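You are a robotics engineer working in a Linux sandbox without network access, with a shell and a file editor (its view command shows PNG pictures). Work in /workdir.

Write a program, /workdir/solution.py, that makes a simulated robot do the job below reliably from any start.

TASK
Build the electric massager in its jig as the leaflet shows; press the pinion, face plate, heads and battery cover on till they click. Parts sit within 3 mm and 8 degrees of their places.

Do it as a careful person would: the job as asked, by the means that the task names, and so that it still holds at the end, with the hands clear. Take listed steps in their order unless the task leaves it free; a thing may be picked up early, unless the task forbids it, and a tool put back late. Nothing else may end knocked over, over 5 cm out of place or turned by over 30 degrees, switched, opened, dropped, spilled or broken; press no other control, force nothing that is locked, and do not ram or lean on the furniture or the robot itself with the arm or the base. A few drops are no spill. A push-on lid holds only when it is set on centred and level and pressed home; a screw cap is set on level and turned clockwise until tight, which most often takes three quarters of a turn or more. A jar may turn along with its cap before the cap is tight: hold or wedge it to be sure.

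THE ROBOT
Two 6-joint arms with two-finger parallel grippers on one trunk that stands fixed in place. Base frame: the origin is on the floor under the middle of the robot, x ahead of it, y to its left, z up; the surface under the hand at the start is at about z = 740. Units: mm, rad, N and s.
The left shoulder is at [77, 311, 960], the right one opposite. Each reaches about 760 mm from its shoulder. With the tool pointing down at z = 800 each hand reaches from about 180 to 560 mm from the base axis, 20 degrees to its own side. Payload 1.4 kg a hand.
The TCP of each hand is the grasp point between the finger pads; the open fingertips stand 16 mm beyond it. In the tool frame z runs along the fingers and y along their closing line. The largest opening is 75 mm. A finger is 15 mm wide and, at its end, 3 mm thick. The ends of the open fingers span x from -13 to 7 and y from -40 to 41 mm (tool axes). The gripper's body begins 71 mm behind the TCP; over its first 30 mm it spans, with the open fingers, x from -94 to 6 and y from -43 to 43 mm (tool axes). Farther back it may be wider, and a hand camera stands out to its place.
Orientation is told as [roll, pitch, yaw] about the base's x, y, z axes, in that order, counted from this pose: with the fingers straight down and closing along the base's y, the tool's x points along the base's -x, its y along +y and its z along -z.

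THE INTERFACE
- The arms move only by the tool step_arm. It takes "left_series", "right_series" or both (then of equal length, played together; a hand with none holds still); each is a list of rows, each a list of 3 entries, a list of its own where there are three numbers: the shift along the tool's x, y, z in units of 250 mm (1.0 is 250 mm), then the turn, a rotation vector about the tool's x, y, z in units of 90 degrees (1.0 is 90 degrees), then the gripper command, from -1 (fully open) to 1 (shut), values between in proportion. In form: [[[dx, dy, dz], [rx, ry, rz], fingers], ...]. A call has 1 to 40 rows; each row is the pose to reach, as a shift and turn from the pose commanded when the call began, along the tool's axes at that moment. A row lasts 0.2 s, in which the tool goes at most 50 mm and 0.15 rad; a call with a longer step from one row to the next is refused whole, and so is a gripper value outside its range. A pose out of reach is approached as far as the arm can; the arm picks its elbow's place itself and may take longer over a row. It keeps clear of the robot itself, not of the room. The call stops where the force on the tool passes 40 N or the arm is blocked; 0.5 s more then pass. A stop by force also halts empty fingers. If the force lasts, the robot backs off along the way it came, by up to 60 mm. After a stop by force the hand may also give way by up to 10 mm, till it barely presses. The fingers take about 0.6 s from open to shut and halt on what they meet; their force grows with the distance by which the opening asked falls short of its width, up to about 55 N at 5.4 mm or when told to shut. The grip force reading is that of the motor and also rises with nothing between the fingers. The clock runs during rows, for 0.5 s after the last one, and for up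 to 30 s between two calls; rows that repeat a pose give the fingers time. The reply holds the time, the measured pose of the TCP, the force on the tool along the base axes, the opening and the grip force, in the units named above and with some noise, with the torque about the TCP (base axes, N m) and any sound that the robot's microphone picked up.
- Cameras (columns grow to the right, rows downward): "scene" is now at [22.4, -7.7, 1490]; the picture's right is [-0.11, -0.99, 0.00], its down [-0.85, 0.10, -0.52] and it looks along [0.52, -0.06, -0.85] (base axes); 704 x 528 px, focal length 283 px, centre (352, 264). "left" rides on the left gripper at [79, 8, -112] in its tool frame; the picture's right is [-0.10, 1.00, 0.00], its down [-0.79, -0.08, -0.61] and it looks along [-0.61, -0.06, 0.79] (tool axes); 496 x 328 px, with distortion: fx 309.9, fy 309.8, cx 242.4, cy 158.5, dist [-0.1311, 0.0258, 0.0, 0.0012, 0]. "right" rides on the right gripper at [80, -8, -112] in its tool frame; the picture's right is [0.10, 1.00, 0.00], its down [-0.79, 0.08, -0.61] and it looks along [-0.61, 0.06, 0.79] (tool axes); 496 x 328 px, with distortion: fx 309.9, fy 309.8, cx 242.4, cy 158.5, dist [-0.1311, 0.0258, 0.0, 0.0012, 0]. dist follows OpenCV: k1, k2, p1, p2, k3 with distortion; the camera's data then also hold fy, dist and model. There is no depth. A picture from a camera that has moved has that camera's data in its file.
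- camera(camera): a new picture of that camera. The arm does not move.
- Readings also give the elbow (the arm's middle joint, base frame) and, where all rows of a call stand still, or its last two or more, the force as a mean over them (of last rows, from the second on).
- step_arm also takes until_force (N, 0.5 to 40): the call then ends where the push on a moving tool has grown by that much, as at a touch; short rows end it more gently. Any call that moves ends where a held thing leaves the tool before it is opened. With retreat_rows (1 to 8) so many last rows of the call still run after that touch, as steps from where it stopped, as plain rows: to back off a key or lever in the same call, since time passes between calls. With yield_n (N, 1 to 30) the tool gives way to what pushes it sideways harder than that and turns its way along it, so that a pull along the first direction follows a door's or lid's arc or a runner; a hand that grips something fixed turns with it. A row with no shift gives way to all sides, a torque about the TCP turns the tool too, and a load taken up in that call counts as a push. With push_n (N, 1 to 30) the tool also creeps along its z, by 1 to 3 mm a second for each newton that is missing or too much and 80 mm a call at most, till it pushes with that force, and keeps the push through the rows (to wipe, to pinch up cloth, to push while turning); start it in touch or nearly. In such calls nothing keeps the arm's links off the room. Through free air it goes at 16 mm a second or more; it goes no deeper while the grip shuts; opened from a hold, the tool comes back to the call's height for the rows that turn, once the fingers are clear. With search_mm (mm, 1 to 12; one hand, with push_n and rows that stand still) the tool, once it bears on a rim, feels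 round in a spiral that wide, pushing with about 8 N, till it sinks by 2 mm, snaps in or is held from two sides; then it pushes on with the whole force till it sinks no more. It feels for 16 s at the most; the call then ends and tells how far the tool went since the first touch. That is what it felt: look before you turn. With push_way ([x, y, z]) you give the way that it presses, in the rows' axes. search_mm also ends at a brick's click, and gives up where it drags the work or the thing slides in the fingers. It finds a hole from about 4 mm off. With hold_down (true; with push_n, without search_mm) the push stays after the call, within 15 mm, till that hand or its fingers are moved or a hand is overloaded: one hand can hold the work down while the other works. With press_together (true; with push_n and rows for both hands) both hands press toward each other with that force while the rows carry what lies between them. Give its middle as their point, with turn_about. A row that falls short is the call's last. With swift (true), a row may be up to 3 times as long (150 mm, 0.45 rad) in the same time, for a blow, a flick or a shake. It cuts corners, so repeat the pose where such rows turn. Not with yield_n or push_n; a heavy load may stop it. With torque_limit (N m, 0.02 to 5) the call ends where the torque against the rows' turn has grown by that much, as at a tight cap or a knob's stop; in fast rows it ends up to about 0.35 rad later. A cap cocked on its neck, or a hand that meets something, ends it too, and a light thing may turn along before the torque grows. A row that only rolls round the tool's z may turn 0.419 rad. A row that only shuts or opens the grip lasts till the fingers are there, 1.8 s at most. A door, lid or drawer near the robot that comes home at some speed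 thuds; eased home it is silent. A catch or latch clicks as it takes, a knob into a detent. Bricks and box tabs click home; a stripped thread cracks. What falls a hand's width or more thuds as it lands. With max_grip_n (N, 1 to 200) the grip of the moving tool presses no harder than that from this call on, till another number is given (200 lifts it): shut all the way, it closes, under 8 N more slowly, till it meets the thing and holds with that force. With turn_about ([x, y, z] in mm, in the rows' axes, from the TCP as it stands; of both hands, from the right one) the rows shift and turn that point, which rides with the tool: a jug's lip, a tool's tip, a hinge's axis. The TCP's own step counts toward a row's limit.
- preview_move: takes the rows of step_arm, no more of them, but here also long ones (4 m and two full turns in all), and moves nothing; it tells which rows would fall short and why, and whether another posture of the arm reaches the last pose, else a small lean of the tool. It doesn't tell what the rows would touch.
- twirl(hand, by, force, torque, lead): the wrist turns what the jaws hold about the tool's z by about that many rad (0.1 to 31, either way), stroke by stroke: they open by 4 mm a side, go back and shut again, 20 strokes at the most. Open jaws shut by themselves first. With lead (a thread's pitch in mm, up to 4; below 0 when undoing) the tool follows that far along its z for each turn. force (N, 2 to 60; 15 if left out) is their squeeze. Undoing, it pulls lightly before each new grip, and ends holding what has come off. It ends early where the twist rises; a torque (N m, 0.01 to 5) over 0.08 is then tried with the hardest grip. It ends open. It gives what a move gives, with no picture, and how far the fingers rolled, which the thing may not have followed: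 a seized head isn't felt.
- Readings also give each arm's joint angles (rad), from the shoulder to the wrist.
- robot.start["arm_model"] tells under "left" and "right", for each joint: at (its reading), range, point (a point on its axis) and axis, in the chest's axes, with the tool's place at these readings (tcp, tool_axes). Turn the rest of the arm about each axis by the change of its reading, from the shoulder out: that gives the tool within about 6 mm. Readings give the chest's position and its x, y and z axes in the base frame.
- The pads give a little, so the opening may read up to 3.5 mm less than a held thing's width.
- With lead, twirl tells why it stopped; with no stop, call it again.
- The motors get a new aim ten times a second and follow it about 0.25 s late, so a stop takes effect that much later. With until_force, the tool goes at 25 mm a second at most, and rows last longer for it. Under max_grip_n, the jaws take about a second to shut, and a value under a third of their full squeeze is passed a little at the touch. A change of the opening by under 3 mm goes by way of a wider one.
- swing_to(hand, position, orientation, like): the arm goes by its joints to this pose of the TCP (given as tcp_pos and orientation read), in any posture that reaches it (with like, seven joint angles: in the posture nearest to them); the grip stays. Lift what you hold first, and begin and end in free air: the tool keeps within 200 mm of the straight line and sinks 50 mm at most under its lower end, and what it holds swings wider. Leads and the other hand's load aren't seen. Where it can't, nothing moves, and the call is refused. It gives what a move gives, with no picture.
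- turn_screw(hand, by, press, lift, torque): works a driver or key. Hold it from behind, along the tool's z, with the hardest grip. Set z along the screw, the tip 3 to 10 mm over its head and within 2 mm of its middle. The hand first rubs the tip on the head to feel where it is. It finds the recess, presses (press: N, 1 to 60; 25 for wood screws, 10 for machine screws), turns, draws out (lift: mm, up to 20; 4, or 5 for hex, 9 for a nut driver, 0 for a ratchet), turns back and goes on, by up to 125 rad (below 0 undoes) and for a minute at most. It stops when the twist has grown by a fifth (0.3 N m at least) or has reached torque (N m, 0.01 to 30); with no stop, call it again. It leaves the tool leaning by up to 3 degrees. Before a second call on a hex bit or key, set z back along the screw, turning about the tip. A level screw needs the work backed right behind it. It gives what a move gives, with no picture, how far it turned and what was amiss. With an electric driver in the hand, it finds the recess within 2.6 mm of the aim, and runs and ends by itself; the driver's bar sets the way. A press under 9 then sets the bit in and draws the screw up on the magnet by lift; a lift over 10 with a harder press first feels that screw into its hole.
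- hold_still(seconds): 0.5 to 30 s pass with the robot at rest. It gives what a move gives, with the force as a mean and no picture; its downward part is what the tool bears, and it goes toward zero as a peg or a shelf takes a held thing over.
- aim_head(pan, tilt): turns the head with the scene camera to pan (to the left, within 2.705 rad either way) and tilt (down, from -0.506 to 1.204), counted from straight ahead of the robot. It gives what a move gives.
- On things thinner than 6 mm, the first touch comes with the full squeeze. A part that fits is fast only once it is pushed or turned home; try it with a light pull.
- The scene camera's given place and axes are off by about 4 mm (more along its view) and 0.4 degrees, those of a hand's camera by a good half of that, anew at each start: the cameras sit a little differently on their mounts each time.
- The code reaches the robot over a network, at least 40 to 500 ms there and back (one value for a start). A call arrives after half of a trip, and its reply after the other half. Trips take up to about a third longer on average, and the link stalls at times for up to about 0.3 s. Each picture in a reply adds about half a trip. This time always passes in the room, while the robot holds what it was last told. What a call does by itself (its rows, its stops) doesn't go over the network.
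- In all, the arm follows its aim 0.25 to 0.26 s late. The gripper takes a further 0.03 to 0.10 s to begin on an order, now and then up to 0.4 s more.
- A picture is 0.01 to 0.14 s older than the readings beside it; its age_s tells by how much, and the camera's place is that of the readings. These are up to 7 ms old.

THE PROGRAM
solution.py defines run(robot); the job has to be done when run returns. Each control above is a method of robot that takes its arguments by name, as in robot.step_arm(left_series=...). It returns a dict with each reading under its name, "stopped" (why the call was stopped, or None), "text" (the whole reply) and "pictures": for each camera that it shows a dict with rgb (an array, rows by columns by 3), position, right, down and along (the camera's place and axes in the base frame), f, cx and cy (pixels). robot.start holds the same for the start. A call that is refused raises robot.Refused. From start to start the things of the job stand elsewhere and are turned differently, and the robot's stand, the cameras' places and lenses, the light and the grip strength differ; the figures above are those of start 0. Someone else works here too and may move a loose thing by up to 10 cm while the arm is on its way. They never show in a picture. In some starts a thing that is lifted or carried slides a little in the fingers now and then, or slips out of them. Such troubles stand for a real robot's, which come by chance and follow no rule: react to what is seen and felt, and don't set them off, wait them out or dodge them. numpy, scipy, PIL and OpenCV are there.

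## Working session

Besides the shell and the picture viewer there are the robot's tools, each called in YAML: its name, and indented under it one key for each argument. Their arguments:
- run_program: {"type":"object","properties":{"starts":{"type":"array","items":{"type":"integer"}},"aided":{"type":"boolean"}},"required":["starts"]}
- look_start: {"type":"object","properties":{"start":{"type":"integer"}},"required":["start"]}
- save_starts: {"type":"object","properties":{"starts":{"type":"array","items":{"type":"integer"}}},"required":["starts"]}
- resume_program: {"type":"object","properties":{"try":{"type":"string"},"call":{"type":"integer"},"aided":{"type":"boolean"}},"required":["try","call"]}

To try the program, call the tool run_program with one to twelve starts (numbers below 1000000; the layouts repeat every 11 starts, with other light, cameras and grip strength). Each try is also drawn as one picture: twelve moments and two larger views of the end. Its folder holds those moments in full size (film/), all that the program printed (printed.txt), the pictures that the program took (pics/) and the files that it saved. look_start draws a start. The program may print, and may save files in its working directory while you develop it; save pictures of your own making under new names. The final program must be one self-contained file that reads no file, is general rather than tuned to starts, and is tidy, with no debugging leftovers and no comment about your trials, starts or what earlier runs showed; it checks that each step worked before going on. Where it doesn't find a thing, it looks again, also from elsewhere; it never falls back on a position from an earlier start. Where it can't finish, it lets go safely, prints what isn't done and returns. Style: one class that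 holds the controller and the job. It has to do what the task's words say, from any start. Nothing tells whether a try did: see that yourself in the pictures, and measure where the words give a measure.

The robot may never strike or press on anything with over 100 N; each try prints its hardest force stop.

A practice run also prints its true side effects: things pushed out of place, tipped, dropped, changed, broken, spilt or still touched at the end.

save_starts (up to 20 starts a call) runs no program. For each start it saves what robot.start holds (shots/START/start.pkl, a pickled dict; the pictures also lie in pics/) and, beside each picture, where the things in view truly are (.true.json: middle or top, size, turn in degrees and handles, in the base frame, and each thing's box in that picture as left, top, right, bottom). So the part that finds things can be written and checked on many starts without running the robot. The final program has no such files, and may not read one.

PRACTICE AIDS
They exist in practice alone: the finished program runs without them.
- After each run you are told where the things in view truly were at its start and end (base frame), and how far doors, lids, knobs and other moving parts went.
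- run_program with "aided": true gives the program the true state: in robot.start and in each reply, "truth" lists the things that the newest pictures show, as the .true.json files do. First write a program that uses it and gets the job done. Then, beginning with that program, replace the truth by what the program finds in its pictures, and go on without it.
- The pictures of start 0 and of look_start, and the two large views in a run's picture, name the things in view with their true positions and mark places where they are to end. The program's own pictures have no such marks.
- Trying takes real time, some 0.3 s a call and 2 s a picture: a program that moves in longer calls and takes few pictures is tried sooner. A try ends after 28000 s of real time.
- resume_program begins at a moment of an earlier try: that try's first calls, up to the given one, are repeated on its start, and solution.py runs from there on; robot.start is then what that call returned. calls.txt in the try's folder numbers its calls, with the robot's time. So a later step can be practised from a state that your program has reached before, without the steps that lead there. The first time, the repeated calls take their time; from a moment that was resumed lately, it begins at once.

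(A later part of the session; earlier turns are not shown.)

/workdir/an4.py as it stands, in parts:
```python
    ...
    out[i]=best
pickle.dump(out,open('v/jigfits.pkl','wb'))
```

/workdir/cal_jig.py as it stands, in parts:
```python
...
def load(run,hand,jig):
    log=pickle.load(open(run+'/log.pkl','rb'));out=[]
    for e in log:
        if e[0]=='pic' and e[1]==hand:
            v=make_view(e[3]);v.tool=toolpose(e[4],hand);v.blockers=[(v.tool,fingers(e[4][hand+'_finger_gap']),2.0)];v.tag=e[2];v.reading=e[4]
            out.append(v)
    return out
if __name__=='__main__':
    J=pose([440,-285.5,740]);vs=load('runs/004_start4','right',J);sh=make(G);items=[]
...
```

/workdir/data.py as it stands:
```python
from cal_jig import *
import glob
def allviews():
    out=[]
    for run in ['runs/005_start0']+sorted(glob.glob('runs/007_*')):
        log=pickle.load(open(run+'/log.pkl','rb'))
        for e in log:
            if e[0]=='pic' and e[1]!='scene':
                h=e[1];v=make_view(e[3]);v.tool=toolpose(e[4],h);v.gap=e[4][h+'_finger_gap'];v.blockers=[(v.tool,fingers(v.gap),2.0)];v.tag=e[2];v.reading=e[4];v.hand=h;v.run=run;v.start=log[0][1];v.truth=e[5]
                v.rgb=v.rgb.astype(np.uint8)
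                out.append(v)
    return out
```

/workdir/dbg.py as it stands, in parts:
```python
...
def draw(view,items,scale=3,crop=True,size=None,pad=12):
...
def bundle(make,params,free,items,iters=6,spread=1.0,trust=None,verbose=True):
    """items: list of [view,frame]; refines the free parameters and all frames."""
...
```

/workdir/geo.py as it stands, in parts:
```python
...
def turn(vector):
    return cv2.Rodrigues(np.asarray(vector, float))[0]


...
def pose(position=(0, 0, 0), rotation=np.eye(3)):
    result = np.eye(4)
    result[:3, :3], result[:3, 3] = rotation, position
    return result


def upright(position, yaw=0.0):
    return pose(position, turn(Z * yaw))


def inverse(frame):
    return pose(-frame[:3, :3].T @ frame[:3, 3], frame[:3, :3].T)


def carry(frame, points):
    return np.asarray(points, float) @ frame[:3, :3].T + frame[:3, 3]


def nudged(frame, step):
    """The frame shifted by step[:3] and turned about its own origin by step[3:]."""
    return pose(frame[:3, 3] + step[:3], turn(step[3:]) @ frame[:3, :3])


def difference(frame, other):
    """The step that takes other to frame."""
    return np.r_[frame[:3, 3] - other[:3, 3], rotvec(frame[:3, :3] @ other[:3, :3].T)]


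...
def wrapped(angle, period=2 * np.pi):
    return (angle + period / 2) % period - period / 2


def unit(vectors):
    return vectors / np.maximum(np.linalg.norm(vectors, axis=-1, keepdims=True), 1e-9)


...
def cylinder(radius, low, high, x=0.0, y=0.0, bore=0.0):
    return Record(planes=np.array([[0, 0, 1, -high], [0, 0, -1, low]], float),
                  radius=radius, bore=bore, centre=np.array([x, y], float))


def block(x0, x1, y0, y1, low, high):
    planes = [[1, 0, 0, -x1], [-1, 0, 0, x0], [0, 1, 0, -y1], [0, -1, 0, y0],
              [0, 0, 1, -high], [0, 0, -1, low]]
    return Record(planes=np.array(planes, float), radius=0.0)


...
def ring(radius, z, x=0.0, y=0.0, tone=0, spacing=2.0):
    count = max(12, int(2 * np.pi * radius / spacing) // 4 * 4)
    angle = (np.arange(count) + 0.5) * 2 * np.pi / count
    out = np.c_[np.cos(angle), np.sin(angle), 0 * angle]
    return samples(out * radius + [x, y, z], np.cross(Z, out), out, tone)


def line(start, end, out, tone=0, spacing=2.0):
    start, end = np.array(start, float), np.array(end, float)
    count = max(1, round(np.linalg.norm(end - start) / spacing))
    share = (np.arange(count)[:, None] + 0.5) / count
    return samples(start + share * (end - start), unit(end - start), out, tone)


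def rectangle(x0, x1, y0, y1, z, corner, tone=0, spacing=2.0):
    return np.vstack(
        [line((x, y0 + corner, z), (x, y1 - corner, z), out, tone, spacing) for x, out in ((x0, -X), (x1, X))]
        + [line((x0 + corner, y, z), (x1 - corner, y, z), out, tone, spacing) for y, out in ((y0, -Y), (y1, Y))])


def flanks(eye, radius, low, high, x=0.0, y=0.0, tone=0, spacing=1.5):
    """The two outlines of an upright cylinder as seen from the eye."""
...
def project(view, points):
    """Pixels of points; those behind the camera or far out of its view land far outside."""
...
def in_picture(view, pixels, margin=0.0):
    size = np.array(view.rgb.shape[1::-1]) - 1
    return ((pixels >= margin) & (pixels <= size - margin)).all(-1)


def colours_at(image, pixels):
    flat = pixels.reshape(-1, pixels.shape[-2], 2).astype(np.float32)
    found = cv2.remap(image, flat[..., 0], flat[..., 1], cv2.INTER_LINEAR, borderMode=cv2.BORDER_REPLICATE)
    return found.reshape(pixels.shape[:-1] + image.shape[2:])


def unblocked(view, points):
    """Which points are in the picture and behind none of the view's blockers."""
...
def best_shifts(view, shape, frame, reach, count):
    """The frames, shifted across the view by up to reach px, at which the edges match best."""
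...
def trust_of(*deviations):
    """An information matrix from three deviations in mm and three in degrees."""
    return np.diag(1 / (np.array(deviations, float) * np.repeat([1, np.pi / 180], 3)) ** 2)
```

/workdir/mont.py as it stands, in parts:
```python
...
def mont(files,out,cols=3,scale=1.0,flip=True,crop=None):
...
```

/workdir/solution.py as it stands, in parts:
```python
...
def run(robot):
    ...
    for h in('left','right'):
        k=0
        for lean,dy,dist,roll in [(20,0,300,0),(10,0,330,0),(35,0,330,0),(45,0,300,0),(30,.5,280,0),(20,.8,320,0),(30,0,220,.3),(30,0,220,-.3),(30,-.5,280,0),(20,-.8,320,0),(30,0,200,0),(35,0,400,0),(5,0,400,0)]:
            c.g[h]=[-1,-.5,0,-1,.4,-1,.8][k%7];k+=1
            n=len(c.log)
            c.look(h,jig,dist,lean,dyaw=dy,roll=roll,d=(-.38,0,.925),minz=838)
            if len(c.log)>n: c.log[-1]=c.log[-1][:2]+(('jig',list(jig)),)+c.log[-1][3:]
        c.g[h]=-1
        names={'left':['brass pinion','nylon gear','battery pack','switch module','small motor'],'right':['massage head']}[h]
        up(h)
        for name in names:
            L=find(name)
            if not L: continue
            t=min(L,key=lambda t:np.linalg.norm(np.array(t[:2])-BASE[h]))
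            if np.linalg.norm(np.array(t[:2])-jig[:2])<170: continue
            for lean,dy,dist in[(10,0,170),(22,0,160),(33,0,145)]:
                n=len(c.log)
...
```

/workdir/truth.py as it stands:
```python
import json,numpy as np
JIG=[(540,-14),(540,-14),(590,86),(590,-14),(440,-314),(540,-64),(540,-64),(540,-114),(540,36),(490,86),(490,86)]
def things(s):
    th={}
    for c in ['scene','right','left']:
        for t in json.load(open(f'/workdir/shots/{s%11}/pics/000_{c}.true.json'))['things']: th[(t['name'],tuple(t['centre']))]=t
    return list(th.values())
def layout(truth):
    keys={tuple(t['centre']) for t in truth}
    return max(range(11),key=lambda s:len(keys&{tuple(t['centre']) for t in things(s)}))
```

```bash
cd /workdir && cat > cal_parts.py <<'E'
from data import *
import truth as T, sys
def teeth(count,root,tip,z,wr,wt,tone=0,spacing=0.8):
    out=[]
    for k in range(count):
        R=turn(Z*2*np.pi*k/count);half=np.pi/count
        c=[R@np.array([r*np.cos(a),r*np.sin(a),z]) for r,a in((root,-wr*half),(tip,-wt*half),(tip,wt*half),(root,wr*half),(root,(2-wr)*half))]
        for a,b in zip(c,c[1:]): out.append(line(a,b,np.cross(unit(b-a),Z),tone,9))
    return np.vstack(out)
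def rod(eye,a,b,radius,faces,tone=0,spacing=2.0):
    a,b=np.array(a,float),np.array(b,float);d=unit(b-a);v=eye-a;v=v-d*(v@d);L=np.linalg.norm(v);out=[]
    for s in(-1,1):
        n=v/L*(radius/L)+s*np.sqrt(1-(radius/L)**2)*np.cross(d,v/L)
        e=line(a+n*radius,b+n*radius,n,tone,spacing)
        if all(n@f>=0 for f in faces): out.append(e)
    return np.vstack(out) if out else np.zeros((0,10))
def facing(e,eye,sign=1): return e[sign*((eye-e[:,:3])*e[:,6:9]).sum(1)>0]
P={};M={}
P['gear']=dict(tip=16,root=14.3,h=5,wr=.6,wt=.3,sr=5.5,top=26,tr=5.0,N=22)
def gear(g):
    fixed=np.vstack([teeth(g['N'],g['root'],g['tip'],g['h'],g['wr'],g['wt'],1),teeth(g['N'],g['root'],g['tip'],0,g['wr'],g['wt'])])
    top=ring(g['tr'],g['top'],spacing=1.5)
    return Record(edges=lambda eye:np.vstack([fixed,facing(top,eye,-1),flanks(eye,g['sr'],g['h']+1,g['top']-1.5)]),solids=[cylinder(14.6,0,g['h']),cylinder(g['sr'],0,g['top']-.3)],period=2*np.pi/g['N'])
P['pinion']=dict(tip=8.5,root=6.8,h=5,wr=.6,wt=.3,sr=5.5,top=12,tr=5.2,br=1.8,N=12)
def pinion(g):
    fixed=np.vstack([teeth(g['N'],g['root'],g['tip'],g['h'],g['wr'],g['wt']),teeth(g['N'],g['root'],g['tip'],0,g['wr'],g['wt']),ring(g['br'],g['top'],tone=-1)])
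    top=ring(g['tr'],g['top'],spacing=1.5)
    return Record(edges=lambda eye:np.vstack([fixed,facing(top,eye,-1),flanks(eye,g['sr'],g['h']+.5,g['top']-1,spacing=1.0)]),solids=[cylinder(7.1,0,g['h']),cylinder(g['sr'],0,g['top']-.3)],period=2*np.pi/g['N'])
P['head']=dict(r=13,h=9,nr=9.3,r0=3.3,r1=1.4,top=24,ctop=22,z0=0.2)
def cone(eye,r0,r1,low,high,x,y,n=5):
    a=flanks(eye,r0,low,low+1,x,y);b=flanks(eye,r1,high-1,high,x,y)
    return np.vstack([line(p[:3],q[:3],p[6:9],0,np.linalg.norm(p[:3]-q[:3])/n) for p,q in zip(a,b)])
def head(g):
    nubs=[(g['nr']*np.cos(a),g['nr']*np.sin(a)) for a in np.arange(7)*2*np.pi/7]
    fixed=np.vstack([ring(g['r'],g['z0'],spacing=1.2),ring(g['r'],g['h'])]+[ring(g['r1'],g['top'],x,y,1)[::2] for x,y in nubs])
    solids=[cylinder(g['r'],0,g['h'])]+[cylinder(r,g['h'],z,x,y) for x,y in nubs+[(0,0)] for r,z in((1.5,23.5),(2.4,16.5))]
    return Record(edges=lambda eye:np.vstack([fixed,flanks(eye,g['r'],1,8,spacing=1.0)]+[cone(eye,g['r0'],g['r1'],g['h'],g['top'],x,y) for x,y in nubs]),solids=solids,period=2*np.pi/7)
P['motor']=dict(r=12,top=30,tr=11.7,foot=3,cr=4,cz=31,sr=1.7,sz=40,fr=11.8)
def motor(g):
    fixed=np.vstack([ring(g['tr'],g['top']),ring(g['r'],g['foot']),ring(g['fr'],0),ring(g['cr'],g['cz'],spacing=1.2),ring(g['sr']-.3,g['sz'])])
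    return Record(edges=lambda eye:np.vstack([fixed,flanks(eye,g['r'],2,28),flanks(eye,g['sr'],32,39,spacing=1.0)]),solids=[cylinder(g['r'],0,g['top']-.2),cylinder(g['sr'],0,g['sz']-.3)],period=0)
P['battery']=dict(w=9,l=21,h=18,c=2,lw=6,ll=13,lz=18.1)
def rounded(eye,w,l,h,c,low=None):
    out=[];ext=np.array([w,l,h/2])-c
    for k in range(3):
        i,j=(k+1)%3,(k+2)%3;E=np.eye(3)
        for a in(-1,1):
            for b in(-1,1):
                m=Z*h/2+a*ext[i]*E[i]+b*ext[j]*E[j];L=[9,21,9][k]-2 if low is None else low[k]
                out.append(rod(eye,m-L*E[k],m+L*E[k],c,(a*E[i],b*E[j])))
    return np.vstack(out)
def battery(g):
    fixed=rectangle(-g['lw'],g['lw'],-g['ll'],g['ll'],g['lz'],.5,1)
    return Record(edges=lambda eye:np.vstack([fixed,rounded(eye,g['w'],g['l'],g['h'],g['c'])]),solids=[block(-8.5,8.5,-20.5,20.5,.5,17.5)],period=np.pi)
P['switch']=dict(w=8,l=21,h=13,bw=8,bl=21,cy=13,cw=3.5,cl=3.5,cz=14,br=2.8,bz=18,z0=0)
def switch(g):
    chips=[rectangle(-g['cw'],g['cw'],s*g['cy']-g['cl'],s*g['cy']+g['cl'],g['cz'],.5,-1,1.5) for s in(-1,1)]
    fixed=np.vstack([rectangle(-g['w'],g['w'],-g['l'],g['l'],g['h'],2),rectangle(-g['bw'],g['bw'],-g['bl'],g['bl'],g['z0'],2),ring(g['br'],g['bz'])]+chips)
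    def edges(eye):
        up=[rod(eye,(a*(g['bw']-1),b*(g['bl']-1),1),(a*(g['bw']-1),b*(g['bl']-1),11),1,(a*X,b*Y)) for a in(-1,1) for b in(-1,1)]
        return np.vstack([fixed,flanks(eye,g['br'],15.5,17.5,spacing=1)]+up)
    return Record(edges=edges,solids=[block(-7.9,7.9,-20.9,20.9,0,g['h']),cylinder(g['br'],0,g['bz']),block(-4,4,-4,4,0,15)],period=np.pi)
P['cover']=dict(w=27,l=28,h=21,dr=5.5,dz=22,c=3,bw=27,bl=28)
def cover(g):
    fixed=np.vstack([rectangle(-g['w'],g['w'],-g['l'],g['l'],g['h'],3.5),rectangle(-g['bw'],g['bw'],-g['bl'],g['bl'],0,3.5),ring(g['dr'],g['dz'],spacing=1.2)])
    def edges(eye):
        c=g['c'];up=[rod(eye,(a*(g['bw']-c),b*(g['bl']-c),1),(a*(g['bw']-c),b*(g['bl']-c),19),c,(a*X,b*Y)) for a in(-1,1) for b in(-1,1)]
        return np.vstack([fixed]+up)
    return Record(edges=edges,solids=[block(-26.3,26.3,-27,27,0,g['h']),block(-25.5,25.5,-27.8,27.8,0,g['h'])],period=np.pi)
P['plate']=dict(r=47,top=7,low=4,p=18,hr=7,kr=8,kz=19,ktr=7.5)
def plate(g):
    holes=[(a*g['p'],b*g['p']) for a in(-1,1) for b in(-1,1)]
    fixed=np.vstack([ring(g['r'],g['top'],tone=1),ring(g['r'],g['low'])]+[ring(g['hr'],g['top'],x,y,-1,1.5) for x,y in holes]+[ring(g['ktr'],g['kz']),ring(g['kr'],g['top'])])
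    return Record(edges=lambda eye:np.vstack([fixed,flanks(eye,g['kr'],8,18)]),solids=[cylinder(g['r'],g['low'],g['top']),cylinder(g['kr'],0,g['kz']-.3)],period=np.pi/2)
M=dict(gear=gear,pinion=pinion,head=head,motor=motor,battery=battery,switch=switch,cover=cover,plate=plate)
NAME={'nylon gear':'gear','switch module':'switch','battery pack':'battery','small motor':'motor','brass pinion':'pinion','massage head':'head','battery cover':'cover','face plate':'plate'}
def corrections(vs):
    jf=pickle.load(open('v/jigfits.pkl','rb'));C={}
    for i,r in jf.items():
        v=vs[i];s=int(v.run.split('start')[1]);J=pose([T.JIG[s%11][0],T.JIG[s%11][1]+28,739.6])
        if r.count>500: C.setdefault((v.run,v.hand),[]).append(inverse(v.tool)@J@inverse(r.frame)@v.tool)
    out={k:nudged(np.eye(4),np.median([difference(c,np.eye(4)) for c in L],0)) for k,L in C.items()}
    return out
def gather(vs,kind,maxd=260):
    C=corrections(vs);sh=M[kind](P[kind]);items=[]
    for i,v in enumerate(vs):
        if (v.run,v.hand) not in C: C[v.run,v.hand]=C[('runs/007_start11',v.hand)]
        back=v.tool@inverse(C[v.run,v.hand])@inverse(v.tool)
        for t in T.things(int(v.run.split('start')[1])):
            if NAME.get(t['name'])!=kind: continue
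            true=upright([*t['centre'][:2],740],np.radians(t['yaw']));f0=back@true
            c=carry(f0,[0,0,t['size'][2]/2]);d=np.linalg.norm(c-v.frame[:3,3])
            if d>maxd or not in_picture(v,project(v,c),25) or not unblocked(v,c[None])[0]: continue
            best=None
            ys=[0] if not sh.period or kind in('battery','switch','cover','plate') else np.arange(4)*sh.period/4
            for y in ys:
                for sc,f in best_shifts(v,sh,f0@upright([0,0,0],y),24,2):
                    r=fit(sh,[v],f,f,trust_of(6,6,6,1,1,3))
                    if best is None or r.match>best.match: best=r
            if best: items.append(Record(i=i,v=v,frame=best.frame,true=true,match=best.match,d=d,count=best.count))
    return items
if __name__=='__main__':
    vs=allviews();ims=[];R={}
    for kind in sys.argv[1:]:
        items=sorted(gather(vs,kind),key=lambda r:r.d);print(kind,[(int(r.d),round(r.match,2)) for r in items][:14])
        ims+=[draw(r.v,[(M[kind](P[kind]),r.frame)],6,size=280,pad=5) for r in items[:6]]
    mont(ims,'v/m.png',6)
E
time python3 cal_parts.py gear pinion head motor
```

```text
gear [(145, 0.54), (146, 0.63), (146, 0.52), (149, 0.56), (159, 0.54), (160, 0.53), (160, 0.56), (161, 0.67), (163, 0.55), (169, 0.65), (172, 0.57), (172, 0.62), (174, 0.68), (175, 0.51)]
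pinion [(160, 0.34), (167, 0.48), (177, 0.38), (238, 0.46), (241, 0.47), (258, 0.42)]
head [(142, 0.5), (144, 0.56), (145, 0.48), (147, 0.42), (155, 0.55), (159, 0.6), (159, 0.54), (162, 0.52), (168, 0.55), (171, 0.65), (174, 0.56), (176, 0.54), (177, 0.58), (178, 0.55)]
motor [(139, 0.53), (147, 0.48), (148, 0.54), (148, 0.29), (149, 0.41), (155, 0.48), (157, 0.6), (162, 0.3), (163, 0.49), (164, 0.4), (168, 0.55), (169, 0.56), (171, 0.52), (171, 0.55)]
real	0m32.507s
user	0m33.038s
sys	0m1.255s
```

View /workdir/v/m.png

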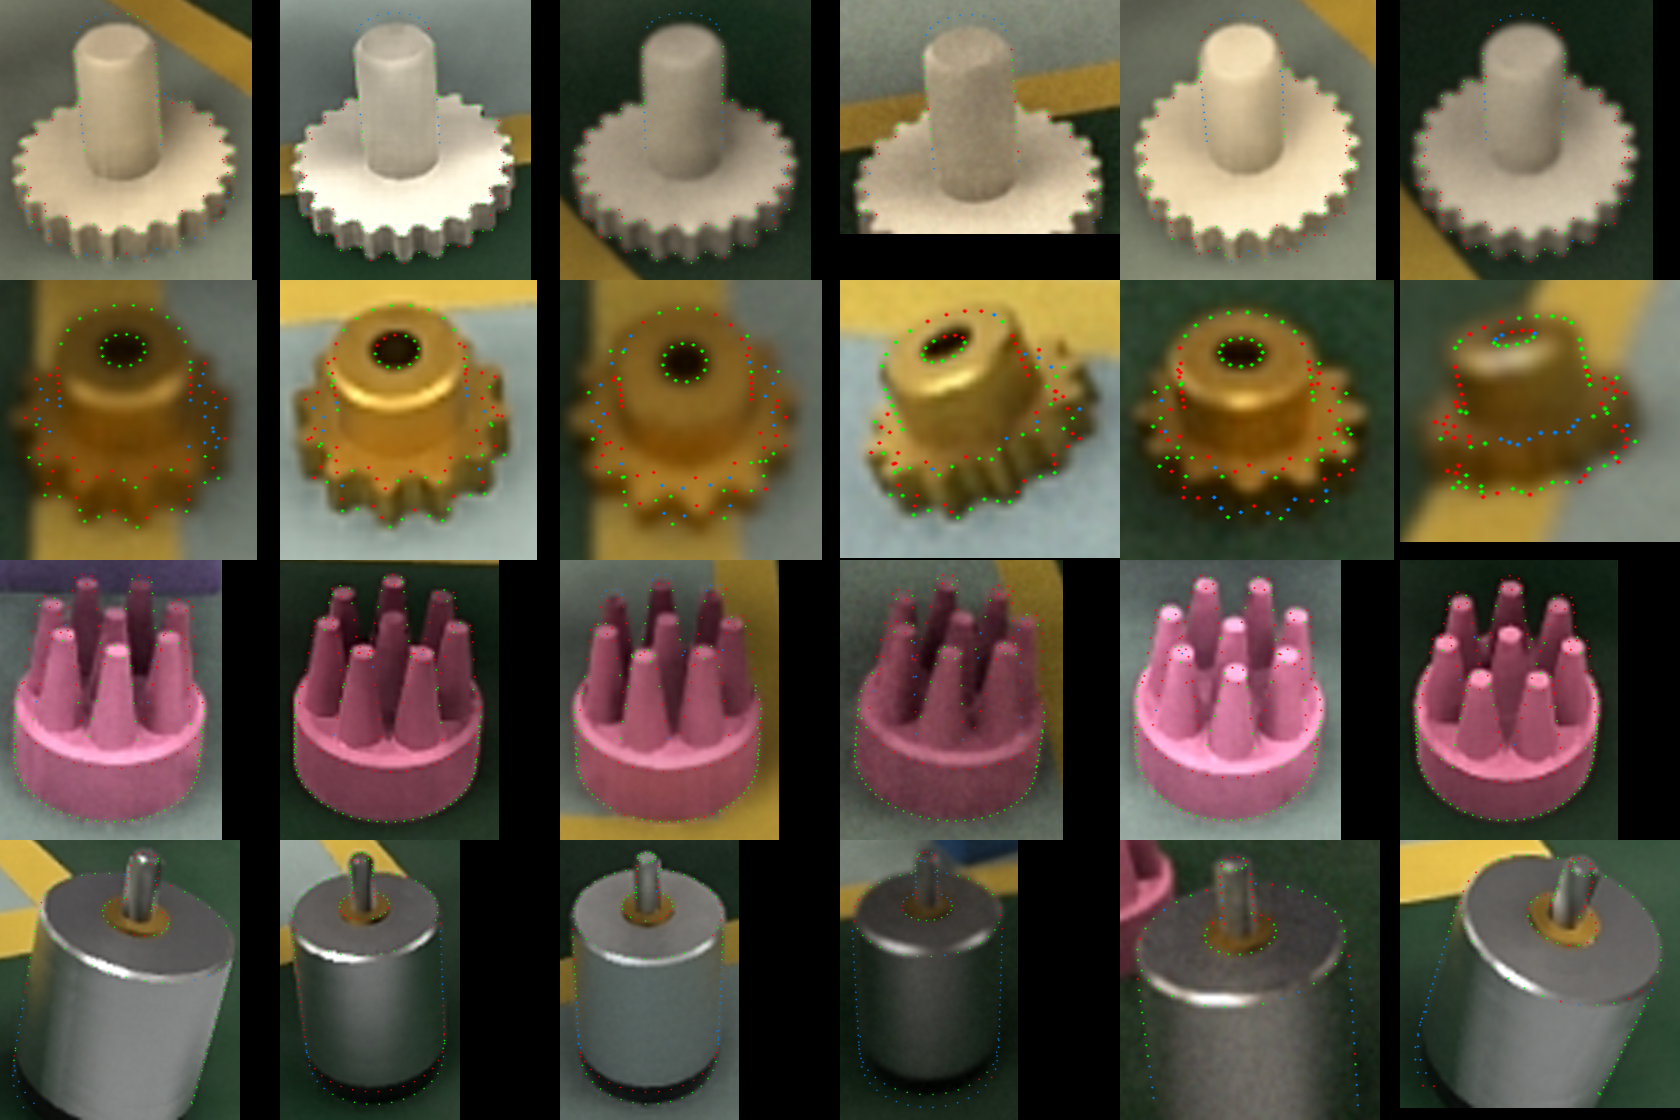

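```bash
cd /workdir && cat > an5.py <<'E'
from cal_parts import *
vs=allviews();ims=[]
P['gear'].update(tip=17.2,root=15,sr=6,tr=5.6);P['pinion'].update(tip=9.7,root=7.5,sr=6,tr=5.7)
try: P.update(pickle.load(open('v/parts.pkl','rb')))
except FileNotFoundError: pass
FIX=dict(gear=['N','top'],pinion=['N','top'],head=['r','ctop'],motor=['r'],battery=['l','lz'],switch=['l','z0'],cover=['l'],plate=['r','kz'])
for kind in sys.argv[1:]:
    g=P[kind]
    if 'N' in g:
        sc={}
        for N in ([20,21,22,23,24] if kind=='gear' else [11,12,13]):
            g['N']=N;sc[N]=np.mean([r.match for r in gather(vs,kind,170 if kind=='pinion' else 150)])
        print(sc);g['N']=max(sc,key=sc.get)
    for rep in range(2):
        items=sorted(gather(vs,kind,245 if kind in('pinion','plate') else 200),key=lambda r:r.d)[:16]
        it=[[r.v,r.frame] for r in items]
        bundle(M[kind],g,[k for k in g if k not in FIX[kind]],it,5,1.5 if rep==0 else 1.0,trust_of(10,10,10,.05,.05,3),verbose=rep==1)
    ims+=[draw(v,[(M[kind](g),f)],6,size=280,pad=5) for v,f in it[:6]]
    old={}
    try: old=pickle.load(open('v/parts.pkl','rb'))
    except FileNotFoundError: pass
    old[kind]=g;pickle.dump(old,open('v/parts.pkl','wb'))
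mont(ims,'v/m.png',6)
E
time python3 an5.py gear pinion head motor
```

```text
{20: np.float64(0.4484992535556671), 21: np.float64(0.5241721483245076), 22: np.float64(0.5124119600388256), 23: np.float64(0.4389432198156563), 24: np.float64(0.38237601956546724)}
match 0.565 {'tip': (17.25, 0.13), 'root': (15.75, 0.17), 'h': (4.74, 1.41), 'wr': (0.64, 1.08), 'wt': (0.23, 0.89), 'sr': (6.05, 0.05), 'tr': (5.63, 0.13)}
{11: np.float64(0.4554627839709522), 12: np.float64(0.4820846861548558), 13: np.float64(0.3763954310757681)}
match 0.631 {'tip': (9.92, 0.2), 'root': (8.78, 0.23), 'h': (5.0, 1.41), 'wr': (0.77, 1.18), 'wt': (0.2, 0.76), 'sr': (6.07, 0.16), 'tr': (5.84, 0.17), 'br': (2.05, 0.1)}
match 0.732 {'h': (9.72, 0.78), 'nr': (8.55, 0.03), 'r0': (3.28, 0.05), 'r1': (1.38, 0.02), 'top': (23.68, 0.78), 'z0': (0.34, 0.78)}
match 0.523 {'top': (29.28, 0.23), 'tr': (11.55, 0.05), 'foot': (4.07, 0.22), 'cr': (4.02, 0.05), 'cz': (30.06, 0.24), 'sr': (1.99, 0.04), 'sz': (38.89, 0.25), 'fr': (11.74, 0.14)}
real	0m47.982s
user	0m48.921s
sys	0m1.475s
```

View /workdir/v/m.png

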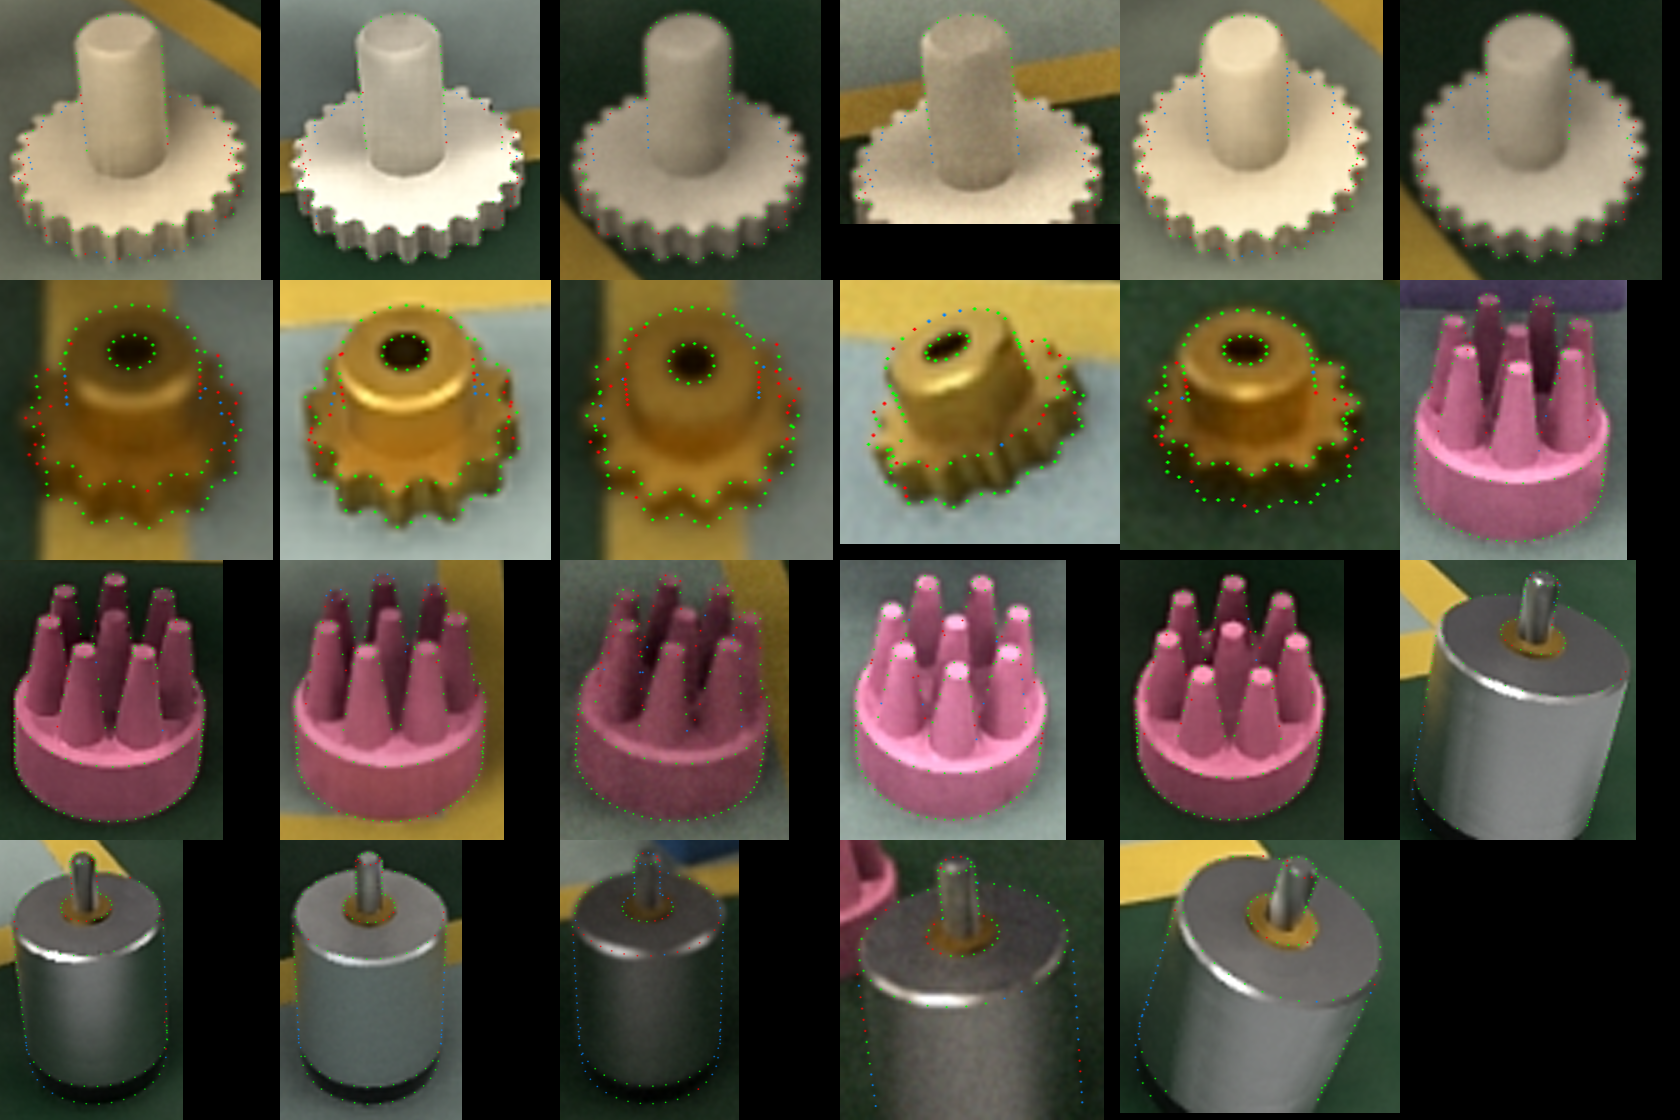

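```bash
cd /workdir && python3 - <<'E'
import re
s=open('cal_parts.py').read()
s=s.replace("flanks(eye,g['sr'],g['h']+1,g['top']-1.5)","flanks(eye,g['sr'],6,24.6)").replace("flanks(eye,g['sr'],g['h']+.5,g['top']-1,spacing=1.0)","flanks(eye,g['sr'],5.8,11,spacing=1.0)")
open('cal_parts.py','w').write(s)
E
time python3 an5.py battery switch cover plate; python3 - <<'E'
from cal_parts import *
vs=allviews();P.update(pickle.load(open('v/parts.pkl','rb')))
items=sorted(gather(vs,'gear',180),key=lambda r:-r.match)[:5];ims=[]
for r in items:
    g=np.linspace(-20,20,320);p=np.stack([*np.meshgrid(g,g),np.full((320,320),4.8)],-1)
    ims.append(colours_at(r.v.rgb,project(r.v,carry(r.frame,p)))[...,::-1].copy())
mont(ims,'v/m2.png',5)
E
```

```text
match 0.548 {'w': (8.71, 0.12), 'h': (17.46, 0.19), 'c': (-0.03, 0.43), 'lw': (5.85, 0.06), 'll': (13.0, 1.41)}
match 0.735 {'w': (7.72, 0.04), 'h': (11.25, 0.11), 'bw': (7.92, 0.07), 'bl': (21.2, 0.07), 'cy': (13.23, 0.05), 'cw': (4.06, 0.05), 'cl': (3.35, 0.04), 'cz': (12.13, 0.11), 'br': (3.09, 0.04), 'bz': (17.59, 0.13)}
match 0.817 {'w': (26.92, 0.05), 'h': (20.82, 0.15), 'dr': (6.46, 0.06), 'dz': (22.2, 0.16), 'c': (4.34, 0.39), 'bw': (27.0, 1.41), 'bl': (28.0, 1.41)}
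match 0.852 {'top': (7.79, 0.15), 'low': (4.44, 0.29), 'p': (18.0, 0.03), 'hr': (6.63, 0.03), 'kr': (7.9, 0.08), 'ktr': (7.05, 0.11)}
real	0m14.122s
user	0m13.776s
sys	0m0.856s
```

View /workdir/v/m.png

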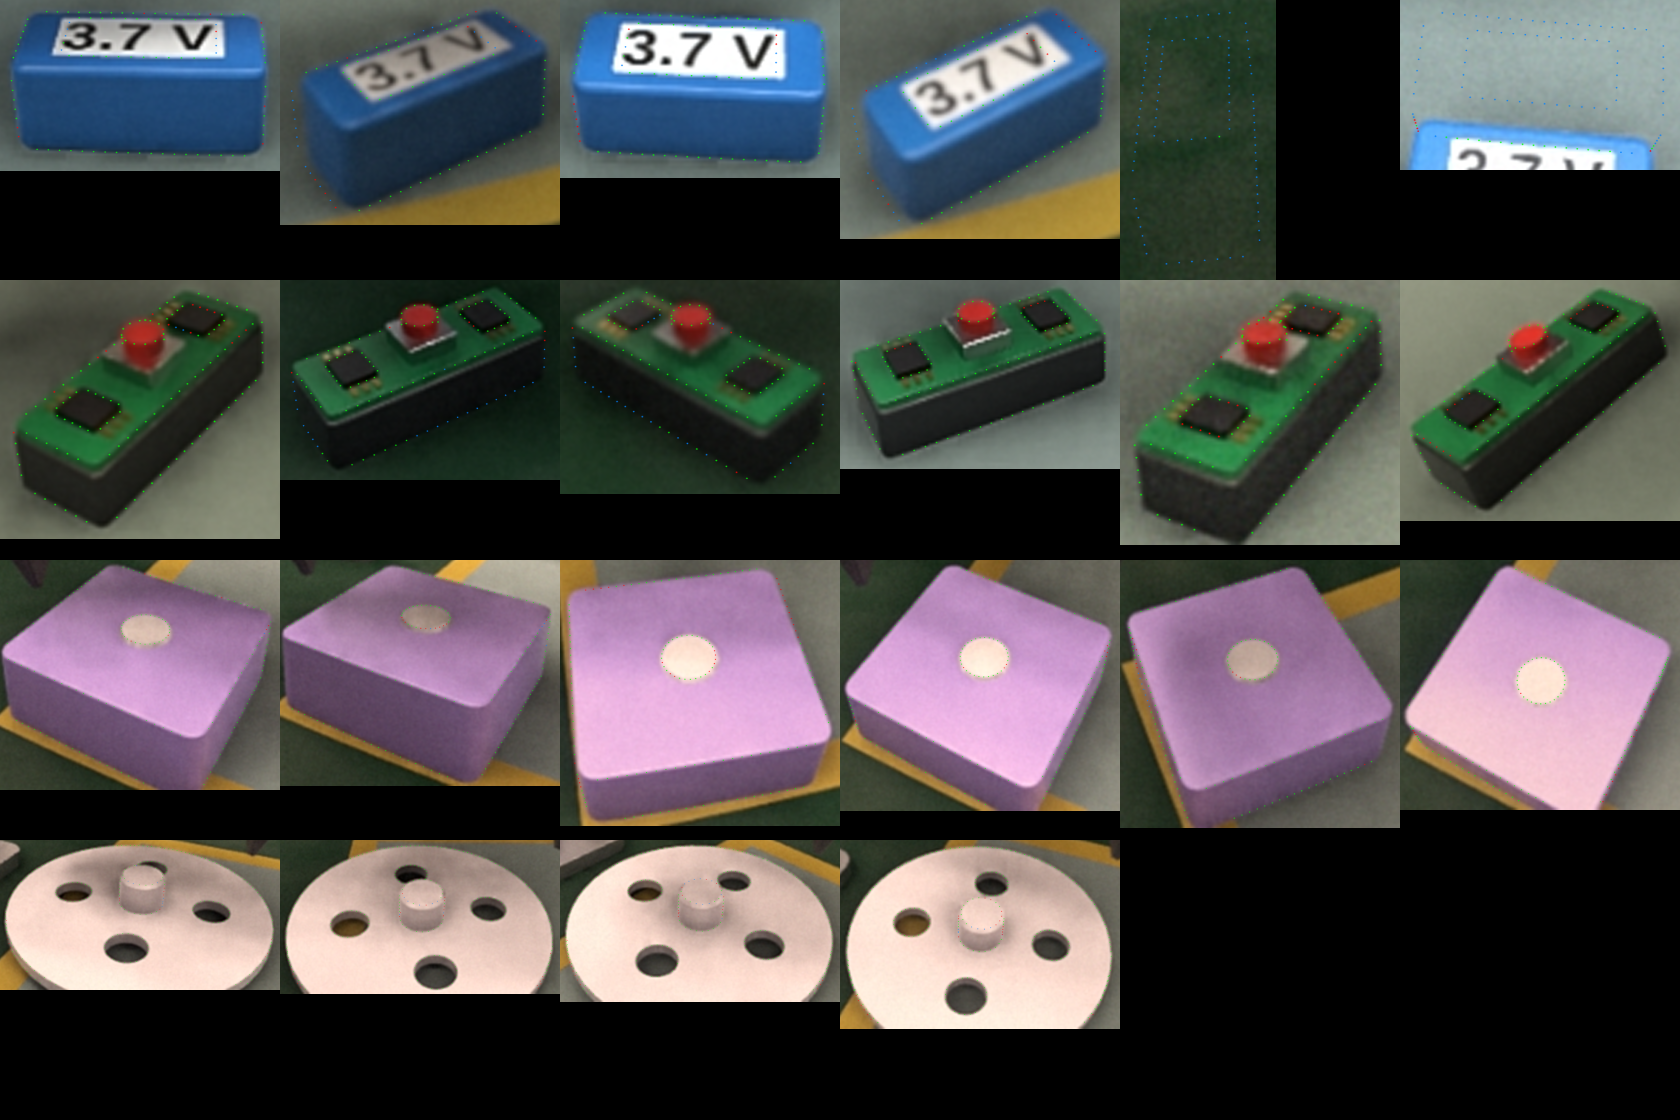

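View /workdir/v/m2.png

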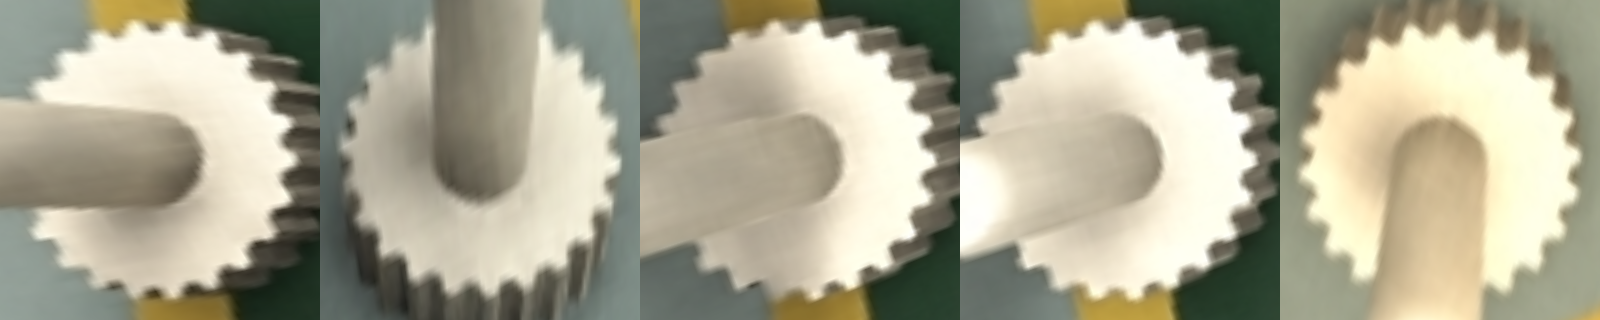

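```bash
cd /workdir && python3 - <<'E'
from cal_parts import *
vs=allviews();P.update(pickle.load(open('v/parts.pkl','rb')))
for kind,r0,z,Ns in(('gear',16.5,4.8,np.arange(19,24.1,.5)),('pinion',9.2,5,np.arange(10,14.1,.5))):
  items=sorted(gather(vs,kind,180),key=lambda r:-r.match)[:6]
  for r in items:
    a=np.linspace(0,2*np.pi,720,endpoint=False);p=np.c_[r0*np.cos(a),r0*np.sin(a),0*a+z]
    c=colours_at(r.v.rgb.astype(np.float32),project(r.v,carry(r.frame,p))[None])[0].mean(-1)
    eye=carry(inverse(r.frame),r.v.frame[:3,3]);a0=np.arctan2(eye[1],eye[0]);b=wrapped(a-a0)
    o=np.argsort(b);b=b[o];c=c[o];c=c-cv2.GaussianBlur(c[None],(0,0),25)[0];m=abs(b)<2.3
    print(kind,np.round([abs((c*np.exp(1j*N*b))[m].mean()) for N in Ns],1))
  print(Ns)
E
```

```text
gear [ 3.6  2.   7.2 19.6 31.6 36.3 30.  15.4  0.4  7.9  7. ]
gear [ 0.2  0.7  4.5 12.7 22.1 26.9 23.4 12.8  2.3  5.5  4.8]
gear [ 2.   2.1  9.2 19.6 29.2 32.6 26.9 14.3  1.8  6.6  6.9]
gear [ 0.2  1.6  8.3 19.7 30.8 34.9 28.2 13.5  1.5  9.4  8.2]
gear [ 2.9  2.6  3.7 13.6 24.1 29.  24.6 12.8  0.4  6.8  6.2]
gear [ 2.3  2.6  3.3 12.2 22.2 26.8 22.5 11.5  1.5  5.5  4. ]
[19.  19.5 20.  20.5 21.  21.5 22.  22.5 23.  23.5 24. ]
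pinion [1.  4.5 8.  8.6 7.1 5.1 3.9 3.  1.9]
pinion [0.6 2.2 5.1 6.8 7.  6.  4.2 2.4 0.8]
pinion [0.8 2.2 3.5 3.4 2.5 1.8 2.  2.3 1.7]
[10.  10.5 11.  11.5 12.  12.5 13.  13.5 14. ]
```

```bash
cd /workdir && python3 - <<'E'
from cal_parts import *
vs=allviews();P.update(pickle.load(open('v/parts.pkl','rb')))
items=sorted(gather(vs,'gear',200),key=lambda r:-r.match)[:10];ims=[]
for r in items:
    eye=carry(inverse(r.frame),r.v.frame[:3,3]);a0=np.arctan2(eye[1],eye[0])
    a,rr=np.meshgrid(np.linspace(-np.pi,np.pi,1600)+a0,np.linspace(20,13,70));p=np.stack([rr*np.cos(a),rr*np.sin(a),0*a+4.8],-1)
    ims.append(colours_at(r.v.rgb,project(r.v,carry(r.frame,p)))[...,::-1].copy())
for N in(21,22):
    im=np.zeros((20,1600,3),np.uint8)
    for k in range(N): cv2.line(im,(int(k*1600/N),0),(int(k*1600/N),20),(255,255,255),2)
    ims.append(np.vstack([im,np.zeros((50,1600,3),np.uint8)]))
mont(ims,'v/m2.png',1)
E
```

```text
(no output)
```

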